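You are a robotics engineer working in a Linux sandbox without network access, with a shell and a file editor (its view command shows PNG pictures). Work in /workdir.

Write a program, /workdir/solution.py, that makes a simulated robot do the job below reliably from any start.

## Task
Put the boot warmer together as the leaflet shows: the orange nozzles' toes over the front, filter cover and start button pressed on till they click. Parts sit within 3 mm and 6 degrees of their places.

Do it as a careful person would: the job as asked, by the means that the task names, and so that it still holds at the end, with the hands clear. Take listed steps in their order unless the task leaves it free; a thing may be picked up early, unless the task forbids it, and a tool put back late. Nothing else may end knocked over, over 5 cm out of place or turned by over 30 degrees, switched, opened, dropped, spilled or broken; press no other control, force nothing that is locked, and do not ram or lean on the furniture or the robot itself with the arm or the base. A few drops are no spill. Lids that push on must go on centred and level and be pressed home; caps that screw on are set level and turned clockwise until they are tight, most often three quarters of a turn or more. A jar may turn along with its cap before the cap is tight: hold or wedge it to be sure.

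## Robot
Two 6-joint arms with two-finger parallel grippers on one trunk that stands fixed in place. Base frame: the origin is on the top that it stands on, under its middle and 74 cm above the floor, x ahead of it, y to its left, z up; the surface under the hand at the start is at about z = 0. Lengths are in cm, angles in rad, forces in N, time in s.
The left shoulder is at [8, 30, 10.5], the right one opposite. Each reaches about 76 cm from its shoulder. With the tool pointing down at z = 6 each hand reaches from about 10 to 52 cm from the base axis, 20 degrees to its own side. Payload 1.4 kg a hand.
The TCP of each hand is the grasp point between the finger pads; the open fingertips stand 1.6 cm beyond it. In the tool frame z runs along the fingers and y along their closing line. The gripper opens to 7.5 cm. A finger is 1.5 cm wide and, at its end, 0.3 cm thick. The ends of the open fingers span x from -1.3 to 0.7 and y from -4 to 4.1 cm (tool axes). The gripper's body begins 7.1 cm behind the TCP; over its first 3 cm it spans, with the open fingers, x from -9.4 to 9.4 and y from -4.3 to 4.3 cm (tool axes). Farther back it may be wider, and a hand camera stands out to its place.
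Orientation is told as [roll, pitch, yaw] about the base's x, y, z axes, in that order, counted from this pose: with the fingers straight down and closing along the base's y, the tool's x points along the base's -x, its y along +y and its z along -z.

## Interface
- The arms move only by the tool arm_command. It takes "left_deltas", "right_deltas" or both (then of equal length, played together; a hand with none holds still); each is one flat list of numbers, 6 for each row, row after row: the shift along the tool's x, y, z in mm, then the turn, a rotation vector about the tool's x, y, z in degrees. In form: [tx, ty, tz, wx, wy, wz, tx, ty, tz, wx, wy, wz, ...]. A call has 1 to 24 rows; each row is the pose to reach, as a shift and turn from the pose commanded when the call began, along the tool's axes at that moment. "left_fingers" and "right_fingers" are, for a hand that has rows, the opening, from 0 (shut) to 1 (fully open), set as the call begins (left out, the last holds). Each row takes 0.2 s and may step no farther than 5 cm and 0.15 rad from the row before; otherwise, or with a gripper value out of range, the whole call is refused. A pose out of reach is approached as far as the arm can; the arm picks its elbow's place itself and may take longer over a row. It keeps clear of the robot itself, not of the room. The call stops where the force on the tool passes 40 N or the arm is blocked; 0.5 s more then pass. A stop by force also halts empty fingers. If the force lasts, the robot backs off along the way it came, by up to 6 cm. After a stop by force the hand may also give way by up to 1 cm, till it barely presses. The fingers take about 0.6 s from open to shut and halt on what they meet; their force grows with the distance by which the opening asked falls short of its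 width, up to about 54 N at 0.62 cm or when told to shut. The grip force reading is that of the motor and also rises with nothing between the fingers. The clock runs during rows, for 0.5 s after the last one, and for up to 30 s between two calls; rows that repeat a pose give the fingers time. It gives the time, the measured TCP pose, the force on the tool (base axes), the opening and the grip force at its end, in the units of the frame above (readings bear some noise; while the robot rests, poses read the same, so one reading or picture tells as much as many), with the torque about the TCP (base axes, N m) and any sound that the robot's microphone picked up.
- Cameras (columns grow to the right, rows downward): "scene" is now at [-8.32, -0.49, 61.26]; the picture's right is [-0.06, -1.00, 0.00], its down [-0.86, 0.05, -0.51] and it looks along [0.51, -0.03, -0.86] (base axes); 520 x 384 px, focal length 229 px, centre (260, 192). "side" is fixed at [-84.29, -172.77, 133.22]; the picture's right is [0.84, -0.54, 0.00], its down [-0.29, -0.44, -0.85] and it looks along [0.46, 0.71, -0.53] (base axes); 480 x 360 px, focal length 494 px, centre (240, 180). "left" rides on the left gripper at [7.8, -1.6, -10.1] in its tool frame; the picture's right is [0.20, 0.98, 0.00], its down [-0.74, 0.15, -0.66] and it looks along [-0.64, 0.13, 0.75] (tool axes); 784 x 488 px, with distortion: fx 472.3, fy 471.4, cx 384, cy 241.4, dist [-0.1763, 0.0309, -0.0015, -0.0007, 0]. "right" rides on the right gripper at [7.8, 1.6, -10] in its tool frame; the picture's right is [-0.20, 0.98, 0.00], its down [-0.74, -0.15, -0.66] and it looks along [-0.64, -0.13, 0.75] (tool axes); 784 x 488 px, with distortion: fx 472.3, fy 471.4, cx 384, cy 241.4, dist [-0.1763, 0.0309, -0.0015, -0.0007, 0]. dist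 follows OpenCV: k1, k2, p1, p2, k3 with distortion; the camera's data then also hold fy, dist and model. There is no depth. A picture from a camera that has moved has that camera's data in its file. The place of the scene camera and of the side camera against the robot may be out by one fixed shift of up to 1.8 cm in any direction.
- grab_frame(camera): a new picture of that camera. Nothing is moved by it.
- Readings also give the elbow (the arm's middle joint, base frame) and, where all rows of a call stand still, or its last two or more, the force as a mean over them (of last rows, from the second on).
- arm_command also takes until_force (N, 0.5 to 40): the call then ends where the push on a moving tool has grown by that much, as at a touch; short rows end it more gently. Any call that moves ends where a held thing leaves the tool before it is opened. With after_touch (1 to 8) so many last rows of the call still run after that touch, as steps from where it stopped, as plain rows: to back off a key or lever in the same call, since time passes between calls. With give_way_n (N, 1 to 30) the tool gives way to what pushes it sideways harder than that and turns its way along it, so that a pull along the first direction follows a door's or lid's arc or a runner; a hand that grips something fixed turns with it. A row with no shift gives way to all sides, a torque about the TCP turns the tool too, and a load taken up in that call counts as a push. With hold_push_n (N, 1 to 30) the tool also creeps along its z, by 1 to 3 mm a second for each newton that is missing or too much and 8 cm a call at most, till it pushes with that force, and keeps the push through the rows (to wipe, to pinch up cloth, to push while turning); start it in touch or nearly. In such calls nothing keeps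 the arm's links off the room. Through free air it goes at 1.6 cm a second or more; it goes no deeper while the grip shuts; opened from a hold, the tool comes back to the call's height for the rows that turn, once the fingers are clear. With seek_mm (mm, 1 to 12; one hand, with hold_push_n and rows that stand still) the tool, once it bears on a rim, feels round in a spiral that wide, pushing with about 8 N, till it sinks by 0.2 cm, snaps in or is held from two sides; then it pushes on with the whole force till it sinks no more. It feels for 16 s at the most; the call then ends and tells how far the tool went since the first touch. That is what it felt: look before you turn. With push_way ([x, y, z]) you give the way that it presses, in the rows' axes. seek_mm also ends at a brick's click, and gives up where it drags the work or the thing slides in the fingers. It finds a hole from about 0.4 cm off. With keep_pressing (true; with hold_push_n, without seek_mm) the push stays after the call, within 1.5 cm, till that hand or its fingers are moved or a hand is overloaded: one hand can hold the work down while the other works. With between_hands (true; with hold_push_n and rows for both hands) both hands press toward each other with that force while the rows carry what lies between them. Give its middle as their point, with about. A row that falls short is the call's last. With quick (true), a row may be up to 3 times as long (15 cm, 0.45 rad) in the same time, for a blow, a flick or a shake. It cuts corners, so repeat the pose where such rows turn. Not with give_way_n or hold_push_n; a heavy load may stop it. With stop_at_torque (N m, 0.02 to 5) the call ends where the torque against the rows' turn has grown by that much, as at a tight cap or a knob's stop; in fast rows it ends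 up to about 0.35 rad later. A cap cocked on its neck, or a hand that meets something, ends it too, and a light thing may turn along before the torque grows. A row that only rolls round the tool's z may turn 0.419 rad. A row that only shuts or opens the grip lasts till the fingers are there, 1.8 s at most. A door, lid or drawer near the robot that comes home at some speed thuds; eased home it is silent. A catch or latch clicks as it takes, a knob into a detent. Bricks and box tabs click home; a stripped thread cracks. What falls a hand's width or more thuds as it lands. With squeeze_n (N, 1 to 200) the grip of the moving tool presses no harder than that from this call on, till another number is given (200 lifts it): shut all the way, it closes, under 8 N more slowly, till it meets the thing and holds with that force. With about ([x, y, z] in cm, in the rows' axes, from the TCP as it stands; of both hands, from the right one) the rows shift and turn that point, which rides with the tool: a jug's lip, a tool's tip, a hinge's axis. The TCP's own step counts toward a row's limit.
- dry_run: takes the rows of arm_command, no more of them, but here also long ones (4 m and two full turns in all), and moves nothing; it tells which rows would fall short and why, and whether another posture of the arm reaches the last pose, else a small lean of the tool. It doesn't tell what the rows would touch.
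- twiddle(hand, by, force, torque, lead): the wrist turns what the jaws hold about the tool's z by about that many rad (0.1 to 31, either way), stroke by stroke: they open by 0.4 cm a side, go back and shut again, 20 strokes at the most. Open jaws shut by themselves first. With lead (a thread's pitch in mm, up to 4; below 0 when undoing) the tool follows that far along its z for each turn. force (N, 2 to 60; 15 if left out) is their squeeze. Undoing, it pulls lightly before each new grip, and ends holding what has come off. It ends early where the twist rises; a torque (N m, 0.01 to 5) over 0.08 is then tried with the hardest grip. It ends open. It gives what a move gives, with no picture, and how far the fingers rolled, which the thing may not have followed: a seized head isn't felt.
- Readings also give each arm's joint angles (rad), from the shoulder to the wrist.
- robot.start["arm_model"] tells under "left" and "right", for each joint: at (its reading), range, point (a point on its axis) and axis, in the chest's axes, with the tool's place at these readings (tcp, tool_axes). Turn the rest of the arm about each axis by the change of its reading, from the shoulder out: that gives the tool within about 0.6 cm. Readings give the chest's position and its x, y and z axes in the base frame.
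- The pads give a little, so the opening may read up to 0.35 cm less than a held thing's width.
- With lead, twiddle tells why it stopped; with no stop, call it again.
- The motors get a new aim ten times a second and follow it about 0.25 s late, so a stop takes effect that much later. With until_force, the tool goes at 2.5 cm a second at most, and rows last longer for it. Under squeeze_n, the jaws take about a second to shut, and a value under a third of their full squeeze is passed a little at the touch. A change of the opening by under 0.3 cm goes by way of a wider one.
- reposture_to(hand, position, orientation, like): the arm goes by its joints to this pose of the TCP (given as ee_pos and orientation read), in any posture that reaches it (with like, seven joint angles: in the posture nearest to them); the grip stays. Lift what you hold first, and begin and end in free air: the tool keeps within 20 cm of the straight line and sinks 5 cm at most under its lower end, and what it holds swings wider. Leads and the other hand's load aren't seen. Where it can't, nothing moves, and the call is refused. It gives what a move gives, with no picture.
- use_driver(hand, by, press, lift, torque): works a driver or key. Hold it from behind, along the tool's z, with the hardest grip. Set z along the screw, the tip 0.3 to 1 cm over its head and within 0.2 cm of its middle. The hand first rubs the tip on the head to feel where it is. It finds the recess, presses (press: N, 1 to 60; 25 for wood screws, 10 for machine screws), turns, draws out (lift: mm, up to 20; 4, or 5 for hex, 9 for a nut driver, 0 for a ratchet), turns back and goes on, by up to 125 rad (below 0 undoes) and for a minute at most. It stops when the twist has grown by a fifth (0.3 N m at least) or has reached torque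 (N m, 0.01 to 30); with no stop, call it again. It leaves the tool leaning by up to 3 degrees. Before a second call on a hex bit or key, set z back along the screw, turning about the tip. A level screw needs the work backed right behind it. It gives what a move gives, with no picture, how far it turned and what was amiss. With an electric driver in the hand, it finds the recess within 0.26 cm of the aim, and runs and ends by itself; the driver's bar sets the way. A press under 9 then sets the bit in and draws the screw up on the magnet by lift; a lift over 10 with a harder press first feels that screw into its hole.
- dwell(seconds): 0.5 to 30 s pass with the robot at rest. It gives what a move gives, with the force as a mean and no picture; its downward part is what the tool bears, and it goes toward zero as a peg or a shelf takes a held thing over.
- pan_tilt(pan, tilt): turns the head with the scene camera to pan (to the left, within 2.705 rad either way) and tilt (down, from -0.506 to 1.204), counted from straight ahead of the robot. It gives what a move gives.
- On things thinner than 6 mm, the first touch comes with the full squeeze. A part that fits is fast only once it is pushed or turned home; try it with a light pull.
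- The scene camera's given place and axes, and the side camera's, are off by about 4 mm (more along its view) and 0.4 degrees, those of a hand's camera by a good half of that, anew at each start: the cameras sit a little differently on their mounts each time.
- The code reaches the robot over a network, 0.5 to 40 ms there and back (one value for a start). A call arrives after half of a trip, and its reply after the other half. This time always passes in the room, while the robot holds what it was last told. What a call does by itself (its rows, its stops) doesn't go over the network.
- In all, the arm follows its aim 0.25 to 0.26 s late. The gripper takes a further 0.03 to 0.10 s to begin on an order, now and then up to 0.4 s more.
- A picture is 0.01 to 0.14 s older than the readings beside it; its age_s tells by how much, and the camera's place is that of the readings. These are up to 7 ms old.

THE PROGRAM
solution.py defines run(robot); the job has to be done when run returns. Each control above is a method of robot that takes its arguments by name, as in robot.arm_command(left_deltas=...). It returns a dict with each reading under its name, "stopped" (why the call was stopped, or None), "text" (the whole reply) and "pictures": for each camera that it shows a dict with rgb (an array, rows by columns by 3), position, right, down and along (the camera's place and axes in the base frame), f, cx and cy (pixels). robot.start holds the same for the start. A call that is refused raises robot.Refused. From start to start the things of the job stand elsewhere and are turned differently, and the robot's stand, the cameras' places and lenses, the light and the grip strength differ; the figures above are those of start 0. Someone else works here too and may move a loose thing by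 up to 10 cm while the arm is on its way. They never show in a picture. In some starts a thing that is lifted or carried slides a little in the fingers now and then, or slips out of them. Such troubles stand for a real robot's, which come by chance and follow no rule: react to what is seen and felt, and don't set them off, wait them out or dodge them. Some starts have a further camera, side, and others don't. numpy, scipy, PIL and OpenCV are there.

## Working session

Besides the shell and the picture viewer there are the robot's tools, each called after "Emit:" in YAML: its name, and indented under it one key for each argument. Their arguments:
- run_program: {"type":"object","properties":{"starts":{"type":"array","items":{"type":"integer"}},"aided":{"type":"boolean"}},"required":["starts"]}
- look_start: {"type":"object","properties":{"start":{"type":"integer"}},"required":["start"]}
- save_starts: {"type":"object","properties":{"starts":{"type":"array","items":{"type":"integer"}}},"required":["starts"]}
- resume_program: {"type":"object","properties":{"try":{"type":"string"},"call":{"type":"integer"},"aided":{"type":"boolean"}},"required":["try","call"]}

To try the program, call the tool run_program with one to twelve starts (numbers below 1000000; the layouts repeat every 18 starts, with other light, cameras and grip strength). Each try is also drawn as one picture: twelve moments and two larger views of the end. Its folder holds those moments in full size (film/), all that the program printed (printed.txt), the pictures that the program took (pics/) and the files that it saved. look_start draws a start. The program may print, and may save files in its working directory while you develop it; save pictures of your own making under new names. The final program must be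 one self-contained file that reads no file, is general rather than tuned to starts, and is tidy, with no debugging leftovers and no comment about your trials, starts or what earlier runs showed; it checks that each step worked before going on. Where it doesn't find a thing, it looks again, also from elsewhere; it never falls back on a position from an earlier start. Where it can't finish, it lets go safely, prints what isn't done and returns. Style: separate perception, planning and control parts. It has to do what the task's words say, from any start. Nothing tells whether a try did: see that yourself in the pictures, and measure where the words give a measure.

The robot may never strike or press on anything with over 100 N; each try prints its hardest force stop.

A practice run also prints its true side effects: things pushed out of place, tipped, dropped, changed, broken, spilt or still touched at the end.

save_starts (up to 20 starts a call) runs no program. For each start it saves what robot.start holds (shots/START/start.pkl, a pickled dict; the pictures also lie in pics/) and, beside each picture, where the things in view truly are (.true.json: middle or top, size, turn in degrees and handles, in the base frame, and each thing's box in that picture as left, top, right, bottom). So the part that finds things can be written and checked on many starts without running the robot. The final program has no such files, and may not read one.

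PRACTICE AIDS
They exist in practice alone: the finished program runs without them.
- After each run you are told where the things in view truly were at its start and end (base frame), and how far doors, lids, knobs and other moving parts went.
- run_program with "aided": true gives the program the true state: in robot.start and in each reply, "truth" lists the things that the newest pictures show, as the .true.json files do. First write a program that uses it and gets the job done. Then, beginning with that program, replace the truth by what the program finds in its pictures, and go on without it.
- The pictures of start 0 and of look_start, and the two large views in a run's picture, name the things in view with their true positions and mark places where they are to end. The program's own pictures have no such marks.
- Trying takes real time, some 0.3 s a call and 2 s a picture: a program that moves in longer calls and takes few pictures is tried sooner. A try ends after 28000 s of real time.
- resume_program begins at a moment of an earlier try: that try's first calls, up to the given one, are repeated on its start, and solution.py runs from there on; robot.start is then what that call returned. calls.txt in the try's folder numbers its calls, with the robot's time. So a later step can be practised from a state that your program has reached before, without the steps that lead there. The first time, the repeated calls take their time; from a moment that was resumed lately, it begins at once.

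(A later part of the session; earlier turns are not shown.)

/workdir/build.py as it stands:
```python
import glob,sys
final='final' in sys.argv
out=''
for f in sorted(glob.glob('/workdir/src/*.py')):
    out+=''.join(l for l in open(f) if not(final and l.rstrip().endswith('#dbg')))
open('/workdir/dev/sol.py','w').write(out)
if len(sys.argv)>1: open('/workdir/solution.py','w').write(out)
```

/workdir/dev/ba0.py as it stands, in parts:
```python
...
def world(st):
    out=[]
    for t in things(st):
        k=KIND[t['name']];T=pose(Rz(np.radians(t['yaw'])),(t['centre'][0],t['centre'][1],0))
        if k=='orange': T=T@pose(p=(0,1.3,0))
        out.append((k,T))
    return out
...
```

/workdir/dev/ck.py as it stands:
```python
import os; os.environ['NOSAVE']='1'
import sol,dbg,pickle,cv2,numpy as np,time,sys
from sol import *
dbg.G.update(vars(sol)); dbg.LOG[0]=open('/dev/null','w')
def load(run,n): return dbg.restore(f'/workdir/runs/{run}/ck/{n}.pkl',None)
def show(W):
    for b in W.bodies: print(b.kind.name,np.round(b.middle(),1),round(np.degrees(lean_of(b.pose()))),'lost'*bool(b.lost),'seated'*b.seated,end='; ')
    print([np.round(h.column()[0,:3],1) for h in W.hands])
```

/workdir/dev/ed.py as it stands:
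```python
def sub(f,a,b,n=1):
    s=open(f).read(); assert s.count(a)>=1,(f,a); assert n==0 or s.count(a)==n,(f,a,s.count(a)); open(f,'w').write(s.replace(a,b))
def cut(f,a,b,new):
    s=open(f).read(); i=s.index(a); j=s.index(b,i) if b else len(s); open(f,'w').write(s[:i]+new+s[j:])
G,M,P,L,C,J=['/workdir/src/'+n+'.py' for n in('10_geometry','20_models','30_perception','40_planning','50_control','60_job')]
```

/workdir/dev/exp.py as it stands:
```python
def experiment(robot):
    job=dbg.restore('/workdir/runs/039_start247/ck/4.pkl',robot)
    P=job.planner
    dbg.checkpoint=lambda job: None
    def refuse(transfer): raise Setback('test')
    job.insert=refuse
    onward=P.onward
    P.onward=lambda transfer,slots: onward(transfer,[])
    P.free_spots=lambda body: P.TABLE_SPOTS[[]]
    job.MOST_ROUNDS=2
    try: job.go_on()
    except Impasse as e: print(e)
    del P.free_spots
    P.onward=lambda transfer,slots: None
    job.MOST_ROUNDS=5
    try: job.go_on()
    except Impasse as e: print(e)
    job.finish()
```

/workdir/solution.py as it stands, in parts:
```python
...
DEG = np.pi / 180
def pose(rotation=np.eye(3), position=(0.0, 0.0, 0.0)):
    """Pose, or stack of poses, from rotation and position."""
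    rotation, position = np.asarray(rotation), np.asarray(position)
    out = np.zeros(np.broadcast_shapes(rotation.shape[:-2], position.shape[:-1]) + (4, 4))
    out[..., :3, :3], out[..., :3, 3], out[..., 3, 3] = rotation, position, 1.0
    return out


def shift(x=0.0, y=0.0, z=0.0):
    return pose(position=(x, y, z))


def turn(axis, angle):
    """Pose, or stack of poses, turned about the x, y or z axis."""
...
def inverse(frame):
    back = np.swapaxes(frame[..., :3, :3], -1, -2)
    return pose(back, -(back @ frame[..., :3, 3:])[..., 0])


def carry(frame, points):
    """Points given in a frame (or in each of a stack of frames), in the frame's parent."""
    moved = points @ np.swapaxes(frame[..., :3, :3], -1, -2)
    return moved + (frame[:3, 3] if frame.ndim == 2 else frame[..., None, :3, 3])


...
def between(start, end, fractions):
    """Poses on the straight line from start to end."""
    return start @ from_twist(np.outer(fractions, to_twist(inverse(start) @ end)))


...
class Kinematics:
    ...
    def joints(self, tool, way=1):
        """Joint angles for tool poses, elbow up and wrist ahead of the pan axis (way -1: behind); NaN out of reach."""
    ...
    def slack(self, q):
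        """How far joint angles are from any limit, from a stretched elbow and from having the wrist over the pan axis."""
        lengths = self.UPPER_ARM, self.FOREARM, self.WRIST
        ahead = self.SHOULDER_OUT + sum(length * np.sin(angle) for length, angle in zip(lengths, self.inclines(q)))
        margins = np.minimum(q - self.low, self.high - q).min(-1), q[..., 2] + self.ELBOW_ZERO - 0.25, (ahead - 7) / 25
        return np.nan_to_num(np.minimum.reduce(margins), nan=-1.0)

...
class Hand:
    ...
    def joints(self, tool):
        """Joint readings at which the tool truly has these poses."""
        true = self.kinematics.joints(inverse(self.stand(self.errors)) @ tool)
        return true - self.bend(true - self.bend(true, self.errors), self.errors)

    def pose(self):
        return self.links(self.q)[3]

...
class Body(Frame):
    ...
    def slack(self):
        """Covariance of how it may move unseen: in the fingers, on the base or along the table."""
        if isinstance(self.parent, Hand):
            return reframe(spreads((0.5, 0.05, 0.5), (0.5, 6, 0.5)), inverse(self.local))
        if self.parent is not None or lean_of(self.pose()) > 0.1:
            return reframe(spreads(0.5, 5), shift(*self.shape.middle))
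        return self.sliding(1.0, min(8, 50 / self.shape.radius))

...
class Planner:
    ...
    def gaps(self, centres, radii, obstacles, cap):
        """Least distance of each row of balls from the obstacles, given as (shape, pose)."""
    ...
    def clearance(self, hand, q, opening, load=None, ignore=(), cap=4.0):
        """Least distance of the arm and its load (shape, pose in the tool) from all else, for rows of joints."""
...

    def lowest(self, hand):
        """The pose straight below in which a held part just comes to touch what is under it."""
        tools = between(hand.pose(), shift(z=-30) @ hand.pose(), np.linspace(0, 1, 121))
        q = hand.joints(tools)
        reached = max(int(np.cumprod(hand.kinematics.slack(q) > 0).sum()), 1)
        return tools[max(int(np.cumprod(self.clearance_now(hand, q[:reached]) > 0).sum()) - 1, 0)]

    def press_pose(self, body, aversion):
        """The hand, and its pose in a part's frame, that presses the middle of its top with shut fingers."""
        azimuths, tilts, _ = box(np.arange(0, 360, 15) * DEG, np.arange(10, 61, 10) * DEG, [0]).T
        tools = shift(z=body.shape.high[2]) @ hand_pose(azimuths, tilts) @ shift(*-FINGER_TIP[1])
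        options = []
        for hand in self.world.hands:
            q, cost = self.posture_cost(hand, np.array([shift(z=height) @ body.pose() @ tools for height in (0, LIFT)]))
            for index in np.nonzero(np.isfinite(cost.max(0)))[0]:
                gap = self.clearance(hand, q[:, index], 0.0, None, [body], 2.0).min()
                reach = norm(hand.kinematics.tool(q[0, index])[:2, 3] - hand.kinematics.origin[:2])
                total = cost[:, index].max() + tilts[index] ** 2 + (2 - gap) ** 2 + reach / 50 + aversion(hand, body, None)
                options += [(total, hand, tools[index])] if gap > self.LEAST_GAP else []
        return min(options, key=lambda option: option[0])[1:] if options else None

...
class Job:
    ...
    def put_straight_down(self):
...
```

```bash
cd /workdir/dev && rm exp.py && python3 - <<'E'
from ed import *
cut(L,'    def lowest(self, hand):','    def press_pose','''    def lowest(self, hand):
        """The pose straight below in which a held part just comes to touch what is under it."""
        tools = between(hand.pose(), shift(z=-30) @ hand.pose(), np.linspace(0, 1, 121))
        q, skin = hand.joints(tools), carry(tools @ hand.held.local, hand.held.shape.skin)
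        others = [(body.shape, body.pose()) for body in self.world.bodies if body is not hand.held]
        room = np.minimum(self.gaps(skin, 0.0, others, 1.0), self.clearance(hand, np.nan_to_num(q), hand.opening))
        free = (hand.kinematics.slack(q) > 0) & (np.minimum(room, skin[..., 2].min(1)) > -0.2)
        return tools[max(np.cumprod(free).sum() - 1, 0)]

''')
E
cd .. && python3 build.py && cd dev && cat > /tmp/a.py <<'E'
from ck import *
J=load('040_start247',36); W=J.world; T=J.transfer; h=T.hand; b=T.body; P=J.planner
print(dbg.tw(h.pose()).round(1),dbg.tw(P.lowest(h)).round(1))
for hand,xy in ((h,(16.6,10.3)),(h,(16.6,0))):
    tool=shift(*xy,9)@turn('z',-90*DEG)@inverse(b.local); hand.q=hand.joints(tool)
    low=P.lowest(hand); print(dbg.tw(hand.pose()).round(1),dbg.tw(low@b.local).round(1))
E
PYTHONPATH=.:$PYTHONPATH python3 /tmp/a.py; timeout 300 python3 t_plan.py 13 2>&1 | tail -3; cd ..; python3 build.py final && python3 dev/unused.py; grep -c dbg solution.py; awk 'length>130' solution.py | wc -l; cp solution.py dev/cand_043.py
```

```text
[ 34.6  -5.4  11.5 120.6 120.7 -12.3] [ 34.6  -5.4   7.8 120.6 120.7 -12.3]
[ 16.6  10.4  10.9 122.6 122.6  -8.6] [ 16.6  10.3   0.   -0.   -0.  -90. ]
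[ 16.6   0.1  10.9 122.6 122.6  -8.6] [ 16.6  -0.    0.   -0.   -0.  -90. ]
13 92s(18) dri:l30/3.3 air:l20/0.1 ced:r10/0.0 fil:r10/0.1 sta:l20/0.3 gre:r20/0.0 gre:l20/0.0 gre:r20/0.1 gre:l20/0.0 tea:l40/0.3 tea:r30/0.6 bla:r50/0.6 bla>T:r0/3.6 bla:l30/0.1 ora>T:l10/4.0 ora:r50/0.9 ora>T:r10/3.8 ora:l50/0.8
unused ['_', '__len__']
undefined []
[]
0
0
```

Emit:
run_program:
  starts: [257,258,259,260,261,262,263,264,265,266,267,283]

```text
start 257: the program ran to its end; ended at 838 s after 498 calls; force stops 0; side effects: none; picture: runs/043_start257/film.png
truly, at the start (base frame, cm): boot warmer base middle [28.0, -20.6, 3.6], turned 7.0 degrees; drip pan middle [37.6, -4.7, 0.8], turned 4.0 degrees; long grey tube middle [44.4, 6.6, 5.2], turned -19.0 degrees; long grey tube middle [15.0, 10.7, 5.2], turned -37.0 degrees; long grey tube middle [17.1, -40.5, 5.2], turned 160.0 degrees; long grey tube middle [32.4, -38.0, 5.2], turned 163.0 degrees; short black tube middle [14.3, -2.7, 3.7], turned 164.0 degrees; orange boot nozzle middle [27.9, 6.8, 3.2], turned -88.0 degrees; teal glove nozzle middle [39.1, 15.3, 3.4], turned -94.0 degrees; short black tube middle [44.0, -35.6, 3.7], turned -25.0 degrees; orange boot nozzle middle [38.0, -55.7, 3.2], turned 105.0 degrees; teal glove nozzle middle [40.5, -45.2, 3.4], turned -119.0 degrees; air filter middle [30.0, -50.2, 1.6], turned -65.0 degrees; cedar cartridge middle [57.0, -55.1, 1.6], turned -108.0 degrees; filter cover middle [20.5, -64.4, 1.9], turned -37.0 degrees; start button middle [30.4, 15.3, 0.9], turned -21.0 degrees
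truly, at the end (base frame, cm): boot warmer base middle [28.0, -20.6, 3.6], turned 7.0 degrees; drip pan middle [27.6, -16.4, 5.8], turned 7.0 degrees; long grey tube middle [16.7, -17.7, 10.6], turned -80.0 degrees; long grey tube middle [38.3, -15.2, 10.6], turned -90.0 degrees; long grey tube middle [23.9, -16.9, 10.6], turned -96.0 degrees; long grey tube middle [31.1, -16.1, 10.6], turned -158.0 degrees; short black tube middle [16.8, -17.7, 17.6], turned 160.0 degrees; orange boot nozzle middle [38.4, -16.5, 22.6], turned 7.0 degrees; teal glove nozzle middle [23.9, -16.9, 17.3], turned -147.0 degrees; short black tube middle [38.3, -15.2, 17.6], turned -26.0 degrees; orange boot nozzle middle [16.9, -18.9, 22.6], turned 7.0 degrees; teal glove nozzle middle [31.1, -16.1, 17.3], turned -68.0 degrees; air filter middle [19.5, -26.4, 6.6], turned 15.0 degrees; cedar cartridge middle [24.0, -26.0, 6.6], turned -85.0 degrees; filter cover middle [21.6, -26.2, 6.9], turned 7.0 degrees; start button middle [38.0, -24.5, 5.9], turned -72.0 degrees
Setback: the air filter has moved.
Setback: the right arm has met something.
The boot warmer is put together.

start 258: the program ran to its end; ended at 834 s after 488 calls; force stops 0; side effects: none; picture: runs/043_start258/film.png
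truly, at the start (base frame, cm): boot warmer base middle [18.9, 4.1, 3.6], turned 80.0 degrees; drip pan middle [31.9, 25.7, 0.8], turned -2.0 degrees; long grey tube middle [61.3, 41.6, 5.2], turned 158.0 degrees; long grey tube middle [33.1, 52.9, 5.2], turned -170.0 degrees; long grey tube middle [51.8, -32.8, 5.2], turned 90.0 degrees; long grey tube middle [40.8, 1.1, 5.2], turned -144.0 degrees; short black tube middle [41.5, 14.5, 3.7], turned 22.0 degrees; orange boot nozzle middle [24.6, 34.6, 3.2], turned -95.0 degrees; teal glove nozzle middle [37.5, 40.4, 3.4], turned 48.0 degrees; short black tube middle [41.1, -37.1, 3.7], turned 103.0 degrees; orange boot nozzle middle [41.4, -27.7, 3.2], turned -97.0 degrees; teal glove nozzle middle [40.9, -6.0, 3.4], turned -64.0 degrees; air filter middle [32.7, -16.5, 1.6], turned -119.0 degrees; cedar cartridge middle [14.6, -22.6, 1.6], turned -115.0 degrees; filter cover middle [23.2, -28.3, 1.9], turned 13.0 degrees; start button middle [29.7, 41.4, 0.9], turned -120.0 degrees
truly, at the end (base frame, cm): boot warmer base middle [18.9, 4.1, 3.6], turned 80.0 degrees; drip pan middle [14.9, 4.7, 5.8], turned -100.0 degrees; long grey tube middle [12.9, -5.8, 10.6], turned 65.0 degrees; long grey tube middle [14.2, 1.2, 10.6], turned 75.0 degrees; long grey tube middle [16.6, 15.5, 10.6], turned 171.0 degrees; long grey tube middle [15.4, 8.4, 10.6], turned -105.0 degrees; short black tube middle [16.7, 15.5, 17.6], turned -9.0 degrees; orange boot nozzle middle [14.2, -6.2, 22.6], turned 79.0 degrees; teal glove nozzle middle [14.2, 1.2, 17.3], turned -98.0 degrees; short black tube middle [12.9, -5.9, 17.6], turned -165.0 degrees; orange boot nozzle middle [18.0, 15.4, 22.6], turned 81.0 degrees; teal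 glove nozzle middle [15.3, 8.4, 17.3], turned -24.0 degrees; air filter middle [22.0, -5.6, 6.6], turned -87.0 degrees; cedar cartridge middle [22.9, -1.3, 6.6], turned 56.0 degrees; filter cover middle [22.4, -3.6, 6.9], turned 80.0 degrees; start button middle [25.5, 12.6, 5.9], turned -146.0 degrees
Setback: the drip pan seems not to have stayed in its place.
Setback: the orange nozzle is not where it was.
The boot warmer is put together.

start 259: the program ran to its end; ended at 814 s after 506 calls; force stops 0; side effects: none; picture: runs/043_start259/film.png
truly, at the start (base frame, cm): boot warmer base middle [35.8, 5.6, 3.6], turned -90.0 degrees; drip pan middle [37.6, 28.8, 0.8], turned 0.0 degrees; long grey tube middle [11.6, 12.7, 5.2], turned -112.0 degrees; long grey tube middle [25.9, 49.6, 5.2], turned -22.0 degrees; long grey tube middle [18.2, 3.5, 5.2], turned -48.0 degrees; long grey tube middle [10.7, -5.8, 5.2], turned -57.0 degrees; short black tube middle [46.0, 44.2, 3.7], turned 9.0 degrees; orange boot nozzle middle [17.6, 34.7, 3.2], turned -98.0 degrees; teal glove nozzle middle [45.6, 38.2, 3.4], turned -93.0 degrees; short black tube middle [49.1, -18.2, 3.7], turned 51.0 degrees; orange boot nozzle middle [29.8, -22.6, 3.2], turned -30.0 degrees; teal glove nozzle middle [40.2, -18.3, 3.4], turned 130.0 degrees; air filter middle [19.1, -15.8, 1.6], turned -73.0 degrees; cedar cartridge middle [21.5, -28.4, 1.6], turned 90.0 degrees; filter cover middle [37.7, -37.7, 1.9], turned -93.0 degrees; start button middle [33.5, 41.5, 0.9], turned 3.0 degrees
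truly, at the end (base frame, cm): boot warmer base middle [35.8, 5.6, 3.6], turned -90.0 degrees; drip pan middle [40.0, 5.6, 5.8], turned -90.0 degrees; long grey tube middle [39.9, -5.2, 10.6], turned 172.0 degrees; long grey tube middle [40.0, 16.4, 10.6], turned -105.0 degrees; long grey tube middle [40.0, 9.3, 10.6], turned 0.0 degrees; long grey tube middle [40.0, 2.1, 10.6], turned -39.0 degrees; short black tube middle [40.0, 16.4, 17.6], turned -52.0 degrees; orange boot nozzle middle [38.7, -5.2, 22.6], turned -90.0 degrees; teal glove nozzle middle [40.0, 9.3, 17.3], turned 170.0 degrees; short black tube middle [39.9, -5.2, 17.6], turned 83.0 degrees; orange boot nozzle middle [38.8, 16.4, 22.6], turned -90.0 degrees; teal glove nozzle middle [40.0, 2.1, 17.3], turned -163.0 degrees; air filter middle [31.1, 14.8, 6.6], turned -26.0 degrees; cedar cartridge middle [31.0, 10.3, 6.6], turned -179.0 degrees; filter cover middle [31.0, 12.6, 6.9], turned 90.0 degrees; start button middle [30.8, -3.9, 6.0], turned -87.0 degrees
Setback: the air filter is not where it was.
The boot warmer is put together.

start 260: the program ran to its end; ended at 752 s after 474 calls; force stops 0; side effects: none; picture: runs/043_start260/film.png
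truly, at the start (base frame, cm): boot warmer base middle [27.8, 5.1, 3.6], turned 97.0 degrees; drip pan middle [48.3, 26.8, 0.8], turned -4.0 degrees; long grey tube middle [5.0, 13.1, 5.2], turned 142.0 degrees; long grey tube middle [12.5, 46.3, 5.2], turned -147.0 degrees; long grey tube middle [11.5, -12.7, 5.2], turned -143.0 degrees; long grey tube middle [44.5, 4.4, 5.2], turned 160.0 degrees; short black tube middle [19.7, 37.6, 3.7], turned -84.0 degrees; orange boot nozzle middle [33.7, 35.6, 3.2], turned -88.0 degrees; teal glove nozzle middle [35.0, 42.3, 3.4], turned -135.0 degrees; short black tube middle [56.5, -30.9, 3.7], turned -30.0 degrees; orange boot nozzle middle [45.5, -15.8, 3.2], turned -66.0 degrees; teal glove nozzle middle [44.1, -8.1, 3.4], turned -86.0 degrees; air filter middle [32.9, -15.0, 1.6], turned -96.0 degrees; cedar cartridge middle [38.7, -30.6, 1.6], turned 116.0 degrees; filter cover middle [26.1, -38.7, 1.9], turned 20.0 degrees; start button middle [27.4, 43.6, 0.9], turned -94.0 degrees
truly, at the end (base frame, cm): boot warmer base middle [27.8, 5.1, 3.6], turned 97.0 degrees; drip pan middle [23.7, 4.5, 5.8], turned -83.0 degrees; long grey tube middle [24.9, -6.1, 10.6], turned 145.0 degrees; long grey tube middle [23.2, 8.2, 10.6], turned 69.0 degrees; long grey tube middle [24.1, 1.1, 10.6], turned -122.0 degrees; long grey tube middle [22.4, 15.3, 10.6], turned 147.0 degrees; short black tube middle [22.4, 15.4, 17.6], turned -82.0 degrees; orange boot nozzle middle [26.2, -6.0, 22.6], turned 96.0 degrees; teal glove nozzle middle [24.1, 1.1, 17.3], turned 82.0 degrees; short black tube middle [24.9, -6.1, 17.6], turned 24.0 degrees; orange boot nozzle middle [23.7, 15.5, 22.6], turned 98.0 degrees; teal glove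 nozzle middle [23.2, 8.1, 17.3], turned -55.0 degrees; air filter middle [33.7, -3.3, 6.6], turned -90.0 degrees; cedar cartridge middle [33.1, 1.0, 6.6], turned 168.0 degrees; filter cover middle [33.4, -1.3, 6.9], turned 97.0 degrees; start button middle [31.7, 15.1, 5.9], turned 158.0 degrees
Setback: the drip pan has moved.
The boot warmer is put together.

start 261: the program ran to its end; ended at 740 s after 477 calls; force stops 0; side effects: none; picture: runs/043_start261/film.png
truly, at the start (base frame, cm): boot warmer base middle [34.5, -9.7, 3.6], turned -91.0 degrees; drip pan middle [34.2, 11.8, 0.8], turned -1.0 degrees; long grey tube middle [16.7, 31.0, 5.2], turned 81.0 degrees; long grey tube middle [2.0, 15.9, 5.2], turned 115.0 degrees; long grey tube middle [39.7, -31.6, 5.2], turned -69.0 degrees; long grey tube middle [41.6, -45.0, 5.2], turned -14.0 degrees; short black tube middle [40.0, 22.9, 3.7], turned 163.0 degrees; orange boot nozzle middle [30.0, 21.0, 3.2], turned -66.0 degrees; teal glove nozzle middle [21.0, 23.9, 3.4], turned -68.0 degrees; short black tube middle [30.8, -51.0, 3.7], turned 26.0 degrees; orange boot nozzle middle [34.2, -38.6, 3.2], turned -85.0 degrees; teal glove nozzle middle [29.6, -32.3, 3.4], turned -102.0 degrees; air filter middle [16.0, -24.9, 1.6], turned -111.0 degrees; cedar cartridge middle [6.1, -6.6, 1.6], turned -139.0 degrees; filter cover middle [19.9, -48.7, 1.9], turned -4.0 degrees; start button middle [31.3, 34.6, 0.9], turned 34.0 degrees
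truly, at the end (base frame, cm): boot warmer base middle [29.2, -7.4, 3.6], turned -90.0 degrees; drip pan middle [33.3, -7.5, 5.8], turned -90.0 degrees; long grey tube middle [33.4, 3.3, 10.6], turned 111.0 degrees; long grey tube middle [33.5, -3.8, 10.6], turned 127.0 degrees; long grey tube middle [33.4, -11.0, 10.6], turned -13.0 degrees; long grey tube middle [33.4, -18.2, 10.6], turned 28.0 degrees; short black tube middle [33.4, 3.4, 17.6], turned 141.0 degrees; orange boot nozzle middle [32.1, 3.4, 22.6], turned -89.0 degrees; teal glove nozzle middle [33.5, -3.8, 17.3], turned -145.0 degrees; short black tube middle [33.3, -18.2, 17.6], turned 82.0 degrees; orange boot nozzle middle [32.1, -18.2, 22.6], turned -90.0 degrees; teal glove nozzle middle [33.5, -11.0, 17.3], turned -44.0 degrees; air filter middle [24.3, 1.7, 6.6], turned -138.0 degrees; cedar cartridge middle [24.3, -2.7, 6.6], turned 157.0 degrees; filter cover middle [24.4, -0.5, 6.9], turned 90.0 degrees; start button middle [24.2, -17.0, 5.9], turned -23.0 degrees
The boot warmer is put together.

start 262: the program ran to its end; ended at 297 s after 118 calls; force stops 0; side effects: none; picture: runs/043_start262/film.png
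truly, at the start (base frame, cm): boot warmer base middle [31.3, 13.1, 3.6], turned 30.0 degrees; drip pan middle [27.4, 37.2, 0.8], turned -1.0 degrees; long grey tube middle [7.7, 48.3, 5.2], turned -127.0 degrees; long grey tube middle [45.8, 61.9, 5.2], turned 150.0 degrees; long grey tube middle [11.9, -8.1, 5.2], turned -28.0 degrees; long grey tube middle [45.2, -13.4, 5.2], turned 91.0 degrees; short black tube middle [13.4, 55.4, 3.7], turned 45.0 degrees; orange boot nozzle middle [27.5, 46.1, 3.2], turned -61.0 degrees; teal glove nozzle middle [46.6, 45.6, 3.4], turned -123.0 degrees; short black tube middle [47.4, -23.2, 3.7], turned -136.0 degrees; orange boot nozzle middle [30.3, -14.4, 3.2], turned -73.0 degrees; teal glove nozzle middle [46.7, -6.5, 3.4], turned -94.0 degrees; air filter middle [35.6, -7.8, 1.6], turned 28.0 degrees; cedar cartridge middle [58.9, -6.8, 1.6], turned -176.0 degrees; filter cover middle [35.0, -23.2, 1.9], turned -174.0 degrees; start button middle [16.7, 48.8, 0.9], turned 72.0 degrees
truly, at the end (base frame, cm): boot warmer base middle [31.3, 13.1, 3.6], turned 30.0 degrees; drip pan middle [29.2, 16.8, 5.8], turned -150.0 degrees; long grey tube middle [7.7, 48.3, 5.2], turned -127.0 degrees; long grey tube middle [45.8, 61.9, 5.2], turned 150.0 degrees; long grey tube middle [11.9, -8.1, 5.2], turned -28.0 degrees; long grey tube middle [45.2, -13.4, 5.2], turned 91.0 degrees; short black tube middle [13.4, 55.4, 3.7], turned 45.0 degrees; orange boot nozzle middle [27.5, 46.1, 3.2], turned -61.0 degrees; teal glove nozzle middle [46.6, 45.6, 3.4], turned -123.0 degrees; short black tube middle [47.4, -23.2, 3.7], turned -136.0 degrees; orange boot nozzle middle [30.3, -14.4, 3.2], turned -73.0 degrees; teal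 glove nozzle middle [46.7, -6.5, 3.4], turned -94.0 degrees; air filter middle [25.9, 4.2, 6.6], turned 28.0 degrees; cedar cartridge middle [58.9, -6.8, 1.6], turned -176.0 degrees; filter cover middle [35.0, -23.2, 1.9], turned -174.0 degrees; start button middle [16.7, 48.8, 0.9], turned 72.0 degrees
Setback: the left arm was stopped in row 4 (left hand): the held thing left the tool; the commanded pose is now the measured one.
The drip pan has fallen.
Setback: the right arm was held up.
Cannot go on: there is no way to take the cedar cartridge to its place.
Not done: cedar cartridge, start button, filter cover, grey tube, grey tube, grey tube, grey tube, teal nozzle, teal nozzle, black tube, black tube, orange nozzle, orange nozzle.

start 263: the program ran to its end; ended at 750 s after 495 calls; force stops 0; side effects: none; picture: runs/043_start263/film.png
truly, at the start (base frame, cm): boot warmer base middle [34.4, -3.3, 3.6], turned -89.0 degrees; drip pan middle [16.3, -8.1, 0.8], turned -103.0 degrees; long grey tube middle [49.1, 35.4, 5.2], turned 97.0 degrees; long grey tube middle [49.5, 42.9, 5.2], turned -127.0 degrees; long grey tube middle [49.1, -17.1, 5.2], turned -100.0 degrees; long grey tube middle [51.2, -49.1, 5.2], turned -175.0 degrees; short black tube middle [51.2, 24.7, 3.7], turned 171.0 degrees; orange boot nozzle middle [23.0, 25.3, 3.2], turned -55.0 degrees; teal glove nozzle middle [38.3, 35.9, 3.4], turned -93.0 degrees; short black tube middle [44.0, -29.8, 3.7], turned 157.0 degrees; orange boot nozzle middle [26.3, -33.6, 3.2], turned -104.0 degrees; teal glove nozzle middle [34.6, -23.6, 3.4], turned -90.0 degrees; air filter middle [22.7, -26.3, 1.6], turned -84.0 degrees; cedar cartridge middle [48.9, -39.7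, 1.6], turned 178.0 degrees; filter cover middle [42.3, -40.0, 1.9], turned 94.0 degrees; start button middle [38.2, 30.2, 0.9], turned -85.0 degrees
truly, at the end (base frame, cm): boot warmer base middle [34.4, -3.3, 3.6], turned -89.0 degrees; drip pan middle [38.6, -3.2, 5.8], turned -88.0 degrees; long grey tube middle [38.3, 7.6, 10.6], turned 65.0 degrees; long grey tube middle [38.5, 0.3, 10.6], turned 140.0 degrees; long grey tube middle [38.8, -14.0, 10.6], turned -96.0 degrees; long grey tube middle [38.7, -6.8, 10.6], turned -80.0 degrees; short black tube middle [38.4, 7.6, 17.6], turned 128.0 degrees; orange boot nozzle middle [37.5, -14.0, 22.6], turned -88.0 degrees; teal glove nozzle middle [38.5, 0.4, 17.3], turned -151.0 degrees; short black tube middle [38.8, -14.0, 17.6], turned -158.0 degrees; orange boot nozzle middle [37.0, 7.5, 22.6], turned -88.0 degrees; teal glove nozzle middle [38.7, -6.8, 17.3], turned -73.0 degrees; air filter middle [29.3, 5.7, 6.6], turned 6.0 degrees; cedar cartridge middle [29.5, 1.4, 6.6], turned -124.0 degrees; filter cover middle [29.4, 3.6, 6.9], turned -89.0 degrees; start button middle [29.6, -12.9, 5.9], turned 140.0 degrees
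The boot warmer is put together.

start 264: the program ran to its end; ended at 736 s after 460 calls; force stops 0; side effects: none; picture: runs/043_start264/film.png
truly, at the start (base frame, cm): boot warmer base middle [35.0, 16.4, 3.6], turned -91.0 degrees; drip pan middle [37.8, 36.9, 0.8], turned 0.0 degrees; long grey tube middle [58.1, 56.1, 5.2], turned -117.0 degrees; long grey tube middle [52.0, 45.2, 5.2], turned 42.0 degrees; long grey tube middle [48.0, 10.3, 5.2], turned 87.0 degrees; long grey tube middle [42.2, -3.2, 5.2], turned -1.0 degrees; short black tube middle [49.2, 23.7, 3.7], turned 102.0 degrees; orange boot nozzle middle [18.4, 39.3, 3.2], turned -108.0 degrees; teal glove nozzle middle [32.8, 46.9, 3.4], turned -116.0 degrees; short black tube middle [13.9, -3.7, 3.7], turned 76.0 degrees; orange boot nozzle middle [39.2, -12.8, 3.2], turned -115.0 degrees; teal glove nozzle middle [33.2, -4.3, 3.4], turned -131.0 degrees; air filter middle [25.4, -3.5, 1.6], turned 119.0 degrees; cedar cartridge middle [14.6, 16.2, 1.6], turned -101.0 degrees; filter cover middle [33.8, -21.5, 1.9], turned 17.0 degrees; start button middle [39.3, 55.4, 0.9], turned -67.0 degrees
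truly, at the end (base frame, cm): boot warmer base middle [35.0, 16.4, 3.6], turned -91.0 degrees; drip pan middle [39.2, 16.4, 5.8], turned -90.0 degrees; long grey tube middle [39.1, 5.5, 10.6], turned -151.0 degrees; long grey tube middle [39.2, 19.9, 10.6], turned 18.0 degrees; long grey tube middle [39.4, 27.1, 10.6], turned 121.0 degrees; long grey tube middle [39.2, 12.7, 10.6], turned 36.0 degrees; short black tube middle [39.1, 5.5, 17.6], turned 179.0 degrees; orange boot nozzle middle [37.9, 5.6, 22.6], turned -91.0 degrees; teal glove nozzle middle [39.3, 19.9, 17.3], turned -175.0 degrees; short black tube middle [39.4, 27.1, 17.6], turned 149.0 degrees; orange boot nozzle middle [38.1, 27.1, 22.6], turned -91.0 degrees; teal glove nozzle middle [39.2, 12.8, 17.3], turned -119.0 degrees; air filter middle [30.3, 25.6, 6.6], turned 143.0 degrees; cedar cartridge middle [30.3, 21.1, 6.6], turned -120.0 degrees; filter cover middle [30.3, 23.4, 6.9], turned 89.0 degrees; start button middle [29.9, 6.9, 5.9], turned -147.0 degrees
Setback: the drip pan seems not to have stayed in its place.
The boot warmer is put together.

start 265: the program ran to its end; ended at 841 s after 505 calls; force stops 0; side effects: none; picture: runs/043_start265/film.png
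truly, at the start (base frame, cm): boot warmer base middle [30.8, -4.4, 3.6], turned -90.0 degrees; drip pan middle [19.9, 17.7, 0.8], turned 0.0 degrees; long grey tube middle [41.6, 37.1, 5.2], turned 133.0 degrees; long grey tube middle [28.7, 40.9, 5.2], turned 74.0 degrees; long grey tube middle [44.4, -12.3, 5.2], turned 164.0 degrees; long grey tube middle [9.3, -6.1, 5.2], turned -50.0 degrees; short black tube middle [39.3, 19.2, 3.7], turned -120.0 degrees; orange boot nozzle middle [22.5, 24.6, 3.2], turned -94.0 degrees; teal glove nozzle middle [35.4, 26.9, 3.4], turned -86.0 degrees; short black tube middle [4.2, -16.1, 3.7], turned -73.0 degrees; orange boot nozzle middle [38.4, -29.0, 3.2], turned 105.0 degrees; teal glove nozzle middle [27.7, -23.9, 3.4], turned 97.0 degrees; air filter middle [14.8, -15.9, 1.6], turned -109.0 degrees; cedar cartridge middle [25.8, -38.1, 1.6], turned -52.0 degrees; filter cover middle [16.4, -46.3, 1.9], turned 83.0 degrees; start button middle [29.6, 26.5, 0.9], turned -13.0 degrees
truly, at the end (base frame, cm): boot warmer base middle [30.8, -4.4, 3.6], turned -90.0 degrees; drip pan middle [34.9, -4.3, 5.8], turned -90.0 degrees; long grey tube middle [34.9, 6.4, 10.6], turned 57.0 degrees; long grey tube middle [35.0, -8.0, 10.6], turned -17.0 degrees; long grey tube middle [35.0, -15.2, 10.6], turned 167.0 degrees; long grey tube middle [35.0, -0.9, 10.6], turned -96.0 degrees; short black tube middle [35.0, -15.3, 17.6], turned -109.0 degrees; orange boot nozzle middle [33.7, -15.3, 22.6], turned -90.0 degrees; teal glove nozzle middle [35.0, -8.0, 17.3], turned -112.0 degrees; short black tube middle [34.9, 6.4, 17.6], turned -46.0 degrees; orange boot nozzle middle [33.6, 6.5, 22.6], turned -90.0 degrees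; teal glove nozzle middle [35.0, -0.8, 17.3], turned 110.0 degrees; air filter middle [26.0, 4.7, 6.6], turned -53.0 degrees; cedar cartridge middle [26.0, 0.4, 6.6], turned 25.0 degrees; filter cover middle [26.0, 2.6, 6.9], turned -90.0 degrees; start button middle [25.8, -13.9, 5.9], turned -71.0 degrees
The boot warmer is put together.

start 266: the program ran to its end; ended at 796 s after 490 calls; force stops 0; side effects: none; picture: runs/043_start266/film.png
truly, at the start (base frame, cm): boot warmer base middle [23.3, -6.6, 3.6], turned 167.0 degrees; drip pan middle [32.7, 11.5, 0.8], turned -5.0 degrees; long grey tube middle [46.6, 21.6, 5.2], turned -53.0 degrees; long grey tube middle [22.2, 35.9, 5.2], turned 2.0 degrees; long grey tube middle [28.3, -24.0, 5.2], turned -43.0 degrees; long grey tube middle [46.2, -52.3, 5.2], turned -112.0 degrees; short black tube middle [39.2, 19.9, 3.7], turned 107.0 degrees; orange boot nozzle middle [25.5, 20.8, 3.2], turned -94.0 degrees; teal glove nozzle middle [36.8, 29.5, 3.4], turned 20.0 degrees; short black tube middle [39.5, -26.5, 3.7], turned 127.0 degrees; orange boot nozzle middle [31.6, -36.7, 3.2], turned -96.0 degrees; teal glove nozzle middle [30.5, -30.5, 3.4], turned -84.0 degrees; air filter middle [13.0, -23.9, 1.6], turned -72.0 degrees; cedar cartridge middle [40.3, -44.6, 1.6], turned -40.0 degrees; filter cover middle [25.3, -48.8, 1.9], turned 67.0 degrees; start button middle [11.8, 17.1, 0.9], turned -93.0 degrees
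truly, at the end (base frame, cm): boot warmer base middle [23.3, -6.6, 3.6], turned 167.0 degrees; drip pan middle [22.4, -10.7, 5.8], turned -13.0 degrees; long grey tube middle [18.8, -9.9, 10.6], turned -106.0 degrees; long grey tube middle [11.8, -8.3, 10.6], turned -125.0 degrees; long grey tube middle [25.9, -11.5, 10.6], turned 9.0 degrees; long grey tube middle [32.9, -13.1, 10.6], turned -55.0 degrees; short black tube middle [11.9, -8.4, 17.6], turned 91.0 degrees; orange boot nozzle middle [33.2, -11.9, 22.6], turned 166.0 degrees; teal glove nozzle middle [25.9, -11.5, 17.3], turned -36.0 degrees; short black tube middle [32.9, -13.2, 17.6], turned 157.0 degrees; orange boot nozzle middle [12.2, -7.1, 22.6], turned 166.0 degrees; teal glove nozzle middle [18.8, -9.9, 17.3], turned -88.0 degrees; cedar cartridge middle [29.0, -3.0, 6.6], turned 36.0 degrees; filter cover middle [31.2, -3.5, 6.9], turned 167.0 degrees; start button middle [15.2, 0.4, 5.9], turned -135.0 degrees; light switch rocker middle [68.5, 25.0, 45.3], turned to 7.0 degrees (shut -7.0, open 7.0)
truly, parts that move: light switch rocker turns from -7 (shut) to 7 (open) degrees: 7 at the start, 7 to 7 on the way, 7 at the end
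Setback: the orange nozzle has moved.
The boot warmer is put together.

start 267: the program ran to its end; ended at 763 s after 483 calls; force stops 0; side effects: none; picture: runs/043_start267/film.png
truly, at the start (base frame, cm): boot warmer base middle [34.8, -14.0, 3.6], turned -89.0 degrees; drip pan middle [45.4, 18.5, 0.8], turned 98.0 degrees; long grey tube middle [49.7, -2.0, 5.2], turned 104.0 degrees; long grey tube middle [20.1, -6.4, 5.2], turned 103.0 degrees; long grey tube middle [43.8, -38.7, 5.2], turned -156.0 degrees; long grey tube middle [20.8, -33.9, 5.2], turned -147.0 degrees; short black tube middle [14.6, 18.6, 3.7], turned -135.0 degrees; orange boot nozzle middle [14.1, 9.1, 3.2], turned -122.0 degrees; teal glove nozzle middle [22.5, 17.0, 3.4], turned -144.0 degrees; short black tube middle [56.3, -41.7, 3.7], turned 18.0 degrees; orange boot nozzle middle [34.2, -42.7, 3.2], turned 124.0 degrees; teal glove nozzle middle [35.4, -33.9, 3.4], turned -91.0 degrees; air filter middle [16.6, -23.9, 1.6], turned -80.0 degrees; cedar cartridge middle [10.9, -42.5, 1.6], turned 77.0 degrees; filter cover middle [31.1, -57.0, 1.9], turned 126.0 degrees; start button middle [35.9, 17.9, 0.9], turned 36.0 degrees
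truly, at the end (base frame, cm): boot warmer base middle [34.8, -14.0, 3.6], turned -89.0 degrees; drip pan middle [39.0, -14.0, 5.8], turned 92.0 degrees; long grey tube middle [38.8, -3.2, 10.6], turned 105.0 degrees; long grey tube middle [39.1, -17.5, 10.6], turned 45.0 degrees; long grey tube middle [39.3, -24.7, 10.6], turned -130.0 degrees; long grey tube middle [39.0, -10.4, 10.6], turned -96.0 degrees; short black tube middle [38.8, -3.2, 17.6], turned -152.0 degrees; orange boot nozzle middle [38.0, -24.6, 22.6], turned -89.0 degrees; teal glove nozzle middle [39.1, -17.5, 17.3], turned 153.0 degrees; short black tube middle [39.3, -24.7, 17.6], turned 31.0 degrees; orange boot nozzle middle [37.6, -3.3, 22.6], turned -87.0 degrees; teal glove nozzle middle [38.9, -10.4, 17.3], turned -123.0 degrees; cedar cartridge middle [30.0, -9.4, 6.6], turned 134.0 degrees; filter cover middle [29.9, -7.1, 6.9], turned -89.0 degrees; start button middle [30.1, -23.6, 5.9], turned -24.0 degrees
Setback: the start button is not where it was.
The boot warmer is put together.

start 283: the program ran to its end; ended at 847 s after 507 calls; force stops 0; side effects: none; picture: runs/043_start283/film.png
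truly, at the start (base frame, cm): boot warmer base middle [30.8, -4.4, 3.6], turned -90.0 degrees; drip pan middle [19.9, 17.7, 0.8], turned 0.0 degrees; long grey tube middle [41.6, 37.1, 5.2], turned 133.0 degrees; long grey tube middle [28.7, 40.9, 5.2], turned 74.0 degrees; long grey tube middle [44.4, -12.3, 5.2], turned 164.0 degrees; long grey tube middle [9.3, -6.1, 5.2], turned -50.0 degrees; short black tube middle [39.3, 19.2, 3.7], turned -120.0 degrees; orange boot nozzle middle [22.5, 24.6, 3.2], turned -94.0 degrees; teal glove nozzle middle [35.4, 26.9, 3.4], turned -86.0 degrees; short black tube middle [4.2, -16.1, 3.7], turned -73.0 degrees; orange boot nozzle middle [38.4, -29.0, 3.2], turned 105.0 degrees; teal glove nozzle middle [27.7, -23.9, 3.4], turned 97.0 degrees; air filter middle [14.8, -15.9, 1.6], turned -109.0 degrees; cedar cartridge middle [25.8, -38.1, 1.6], turned -52.0 degrees; filter cover middle [16.4, -46.3, 1.9], turned 83.0 degrees; start button middle [29.6, 26.5, 0.9], turned -13.0 degrees
truly, at the end (base frame, cm): boot warmer base middle [30.8, -4.4, 3.6], turned -90.0 degrees; drip pan middle [35.0, -4.5, 5.8], turned -90.0 degrees; long grey tube middle [35.0, -0.9, 10.6], turned 56.0 degrees; long grey tube middle [35.0, 6.4, 10.6], turned -16.0 degrees; long grey tube middle [35.0, -15.2, 10.6], turned 163.0 degrees; long grey tube middle [35.0, -8.0, 10.6], turned -80.0 degrees; short black tube middle [35.0, -15.2, 17.6], turned -119.0 degrees; orange boot nozzle middle [33.7, -15.2, 22.6], turned -90.0 degrees; teal glove nozzle middle [35.0, -8.1, 17.3], turned -114.0 degrees; short black tube middle [35.1, 6.4, 17.6], turned -48.0 degrees; orange boot nozzle middle [33.8, 6.4, 22.6], turned -90.0 degrees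; teal glove nozzle middle [35.0, -0.9, 17.3], turned 93.0 degrees; air filter middle [26.1, 4.7, 6.6], turned -52.0 degrees; cedar cartridge middle [26.0, 0.3, 6.6], turned 41.0 degrees; filter cover middle [26.0, 2.6, 6.9], turned -90.0 degrees; start button middle [25.8, -13.9, 5.9], turned -74.0 degrees
The boot warmer is put together.
```

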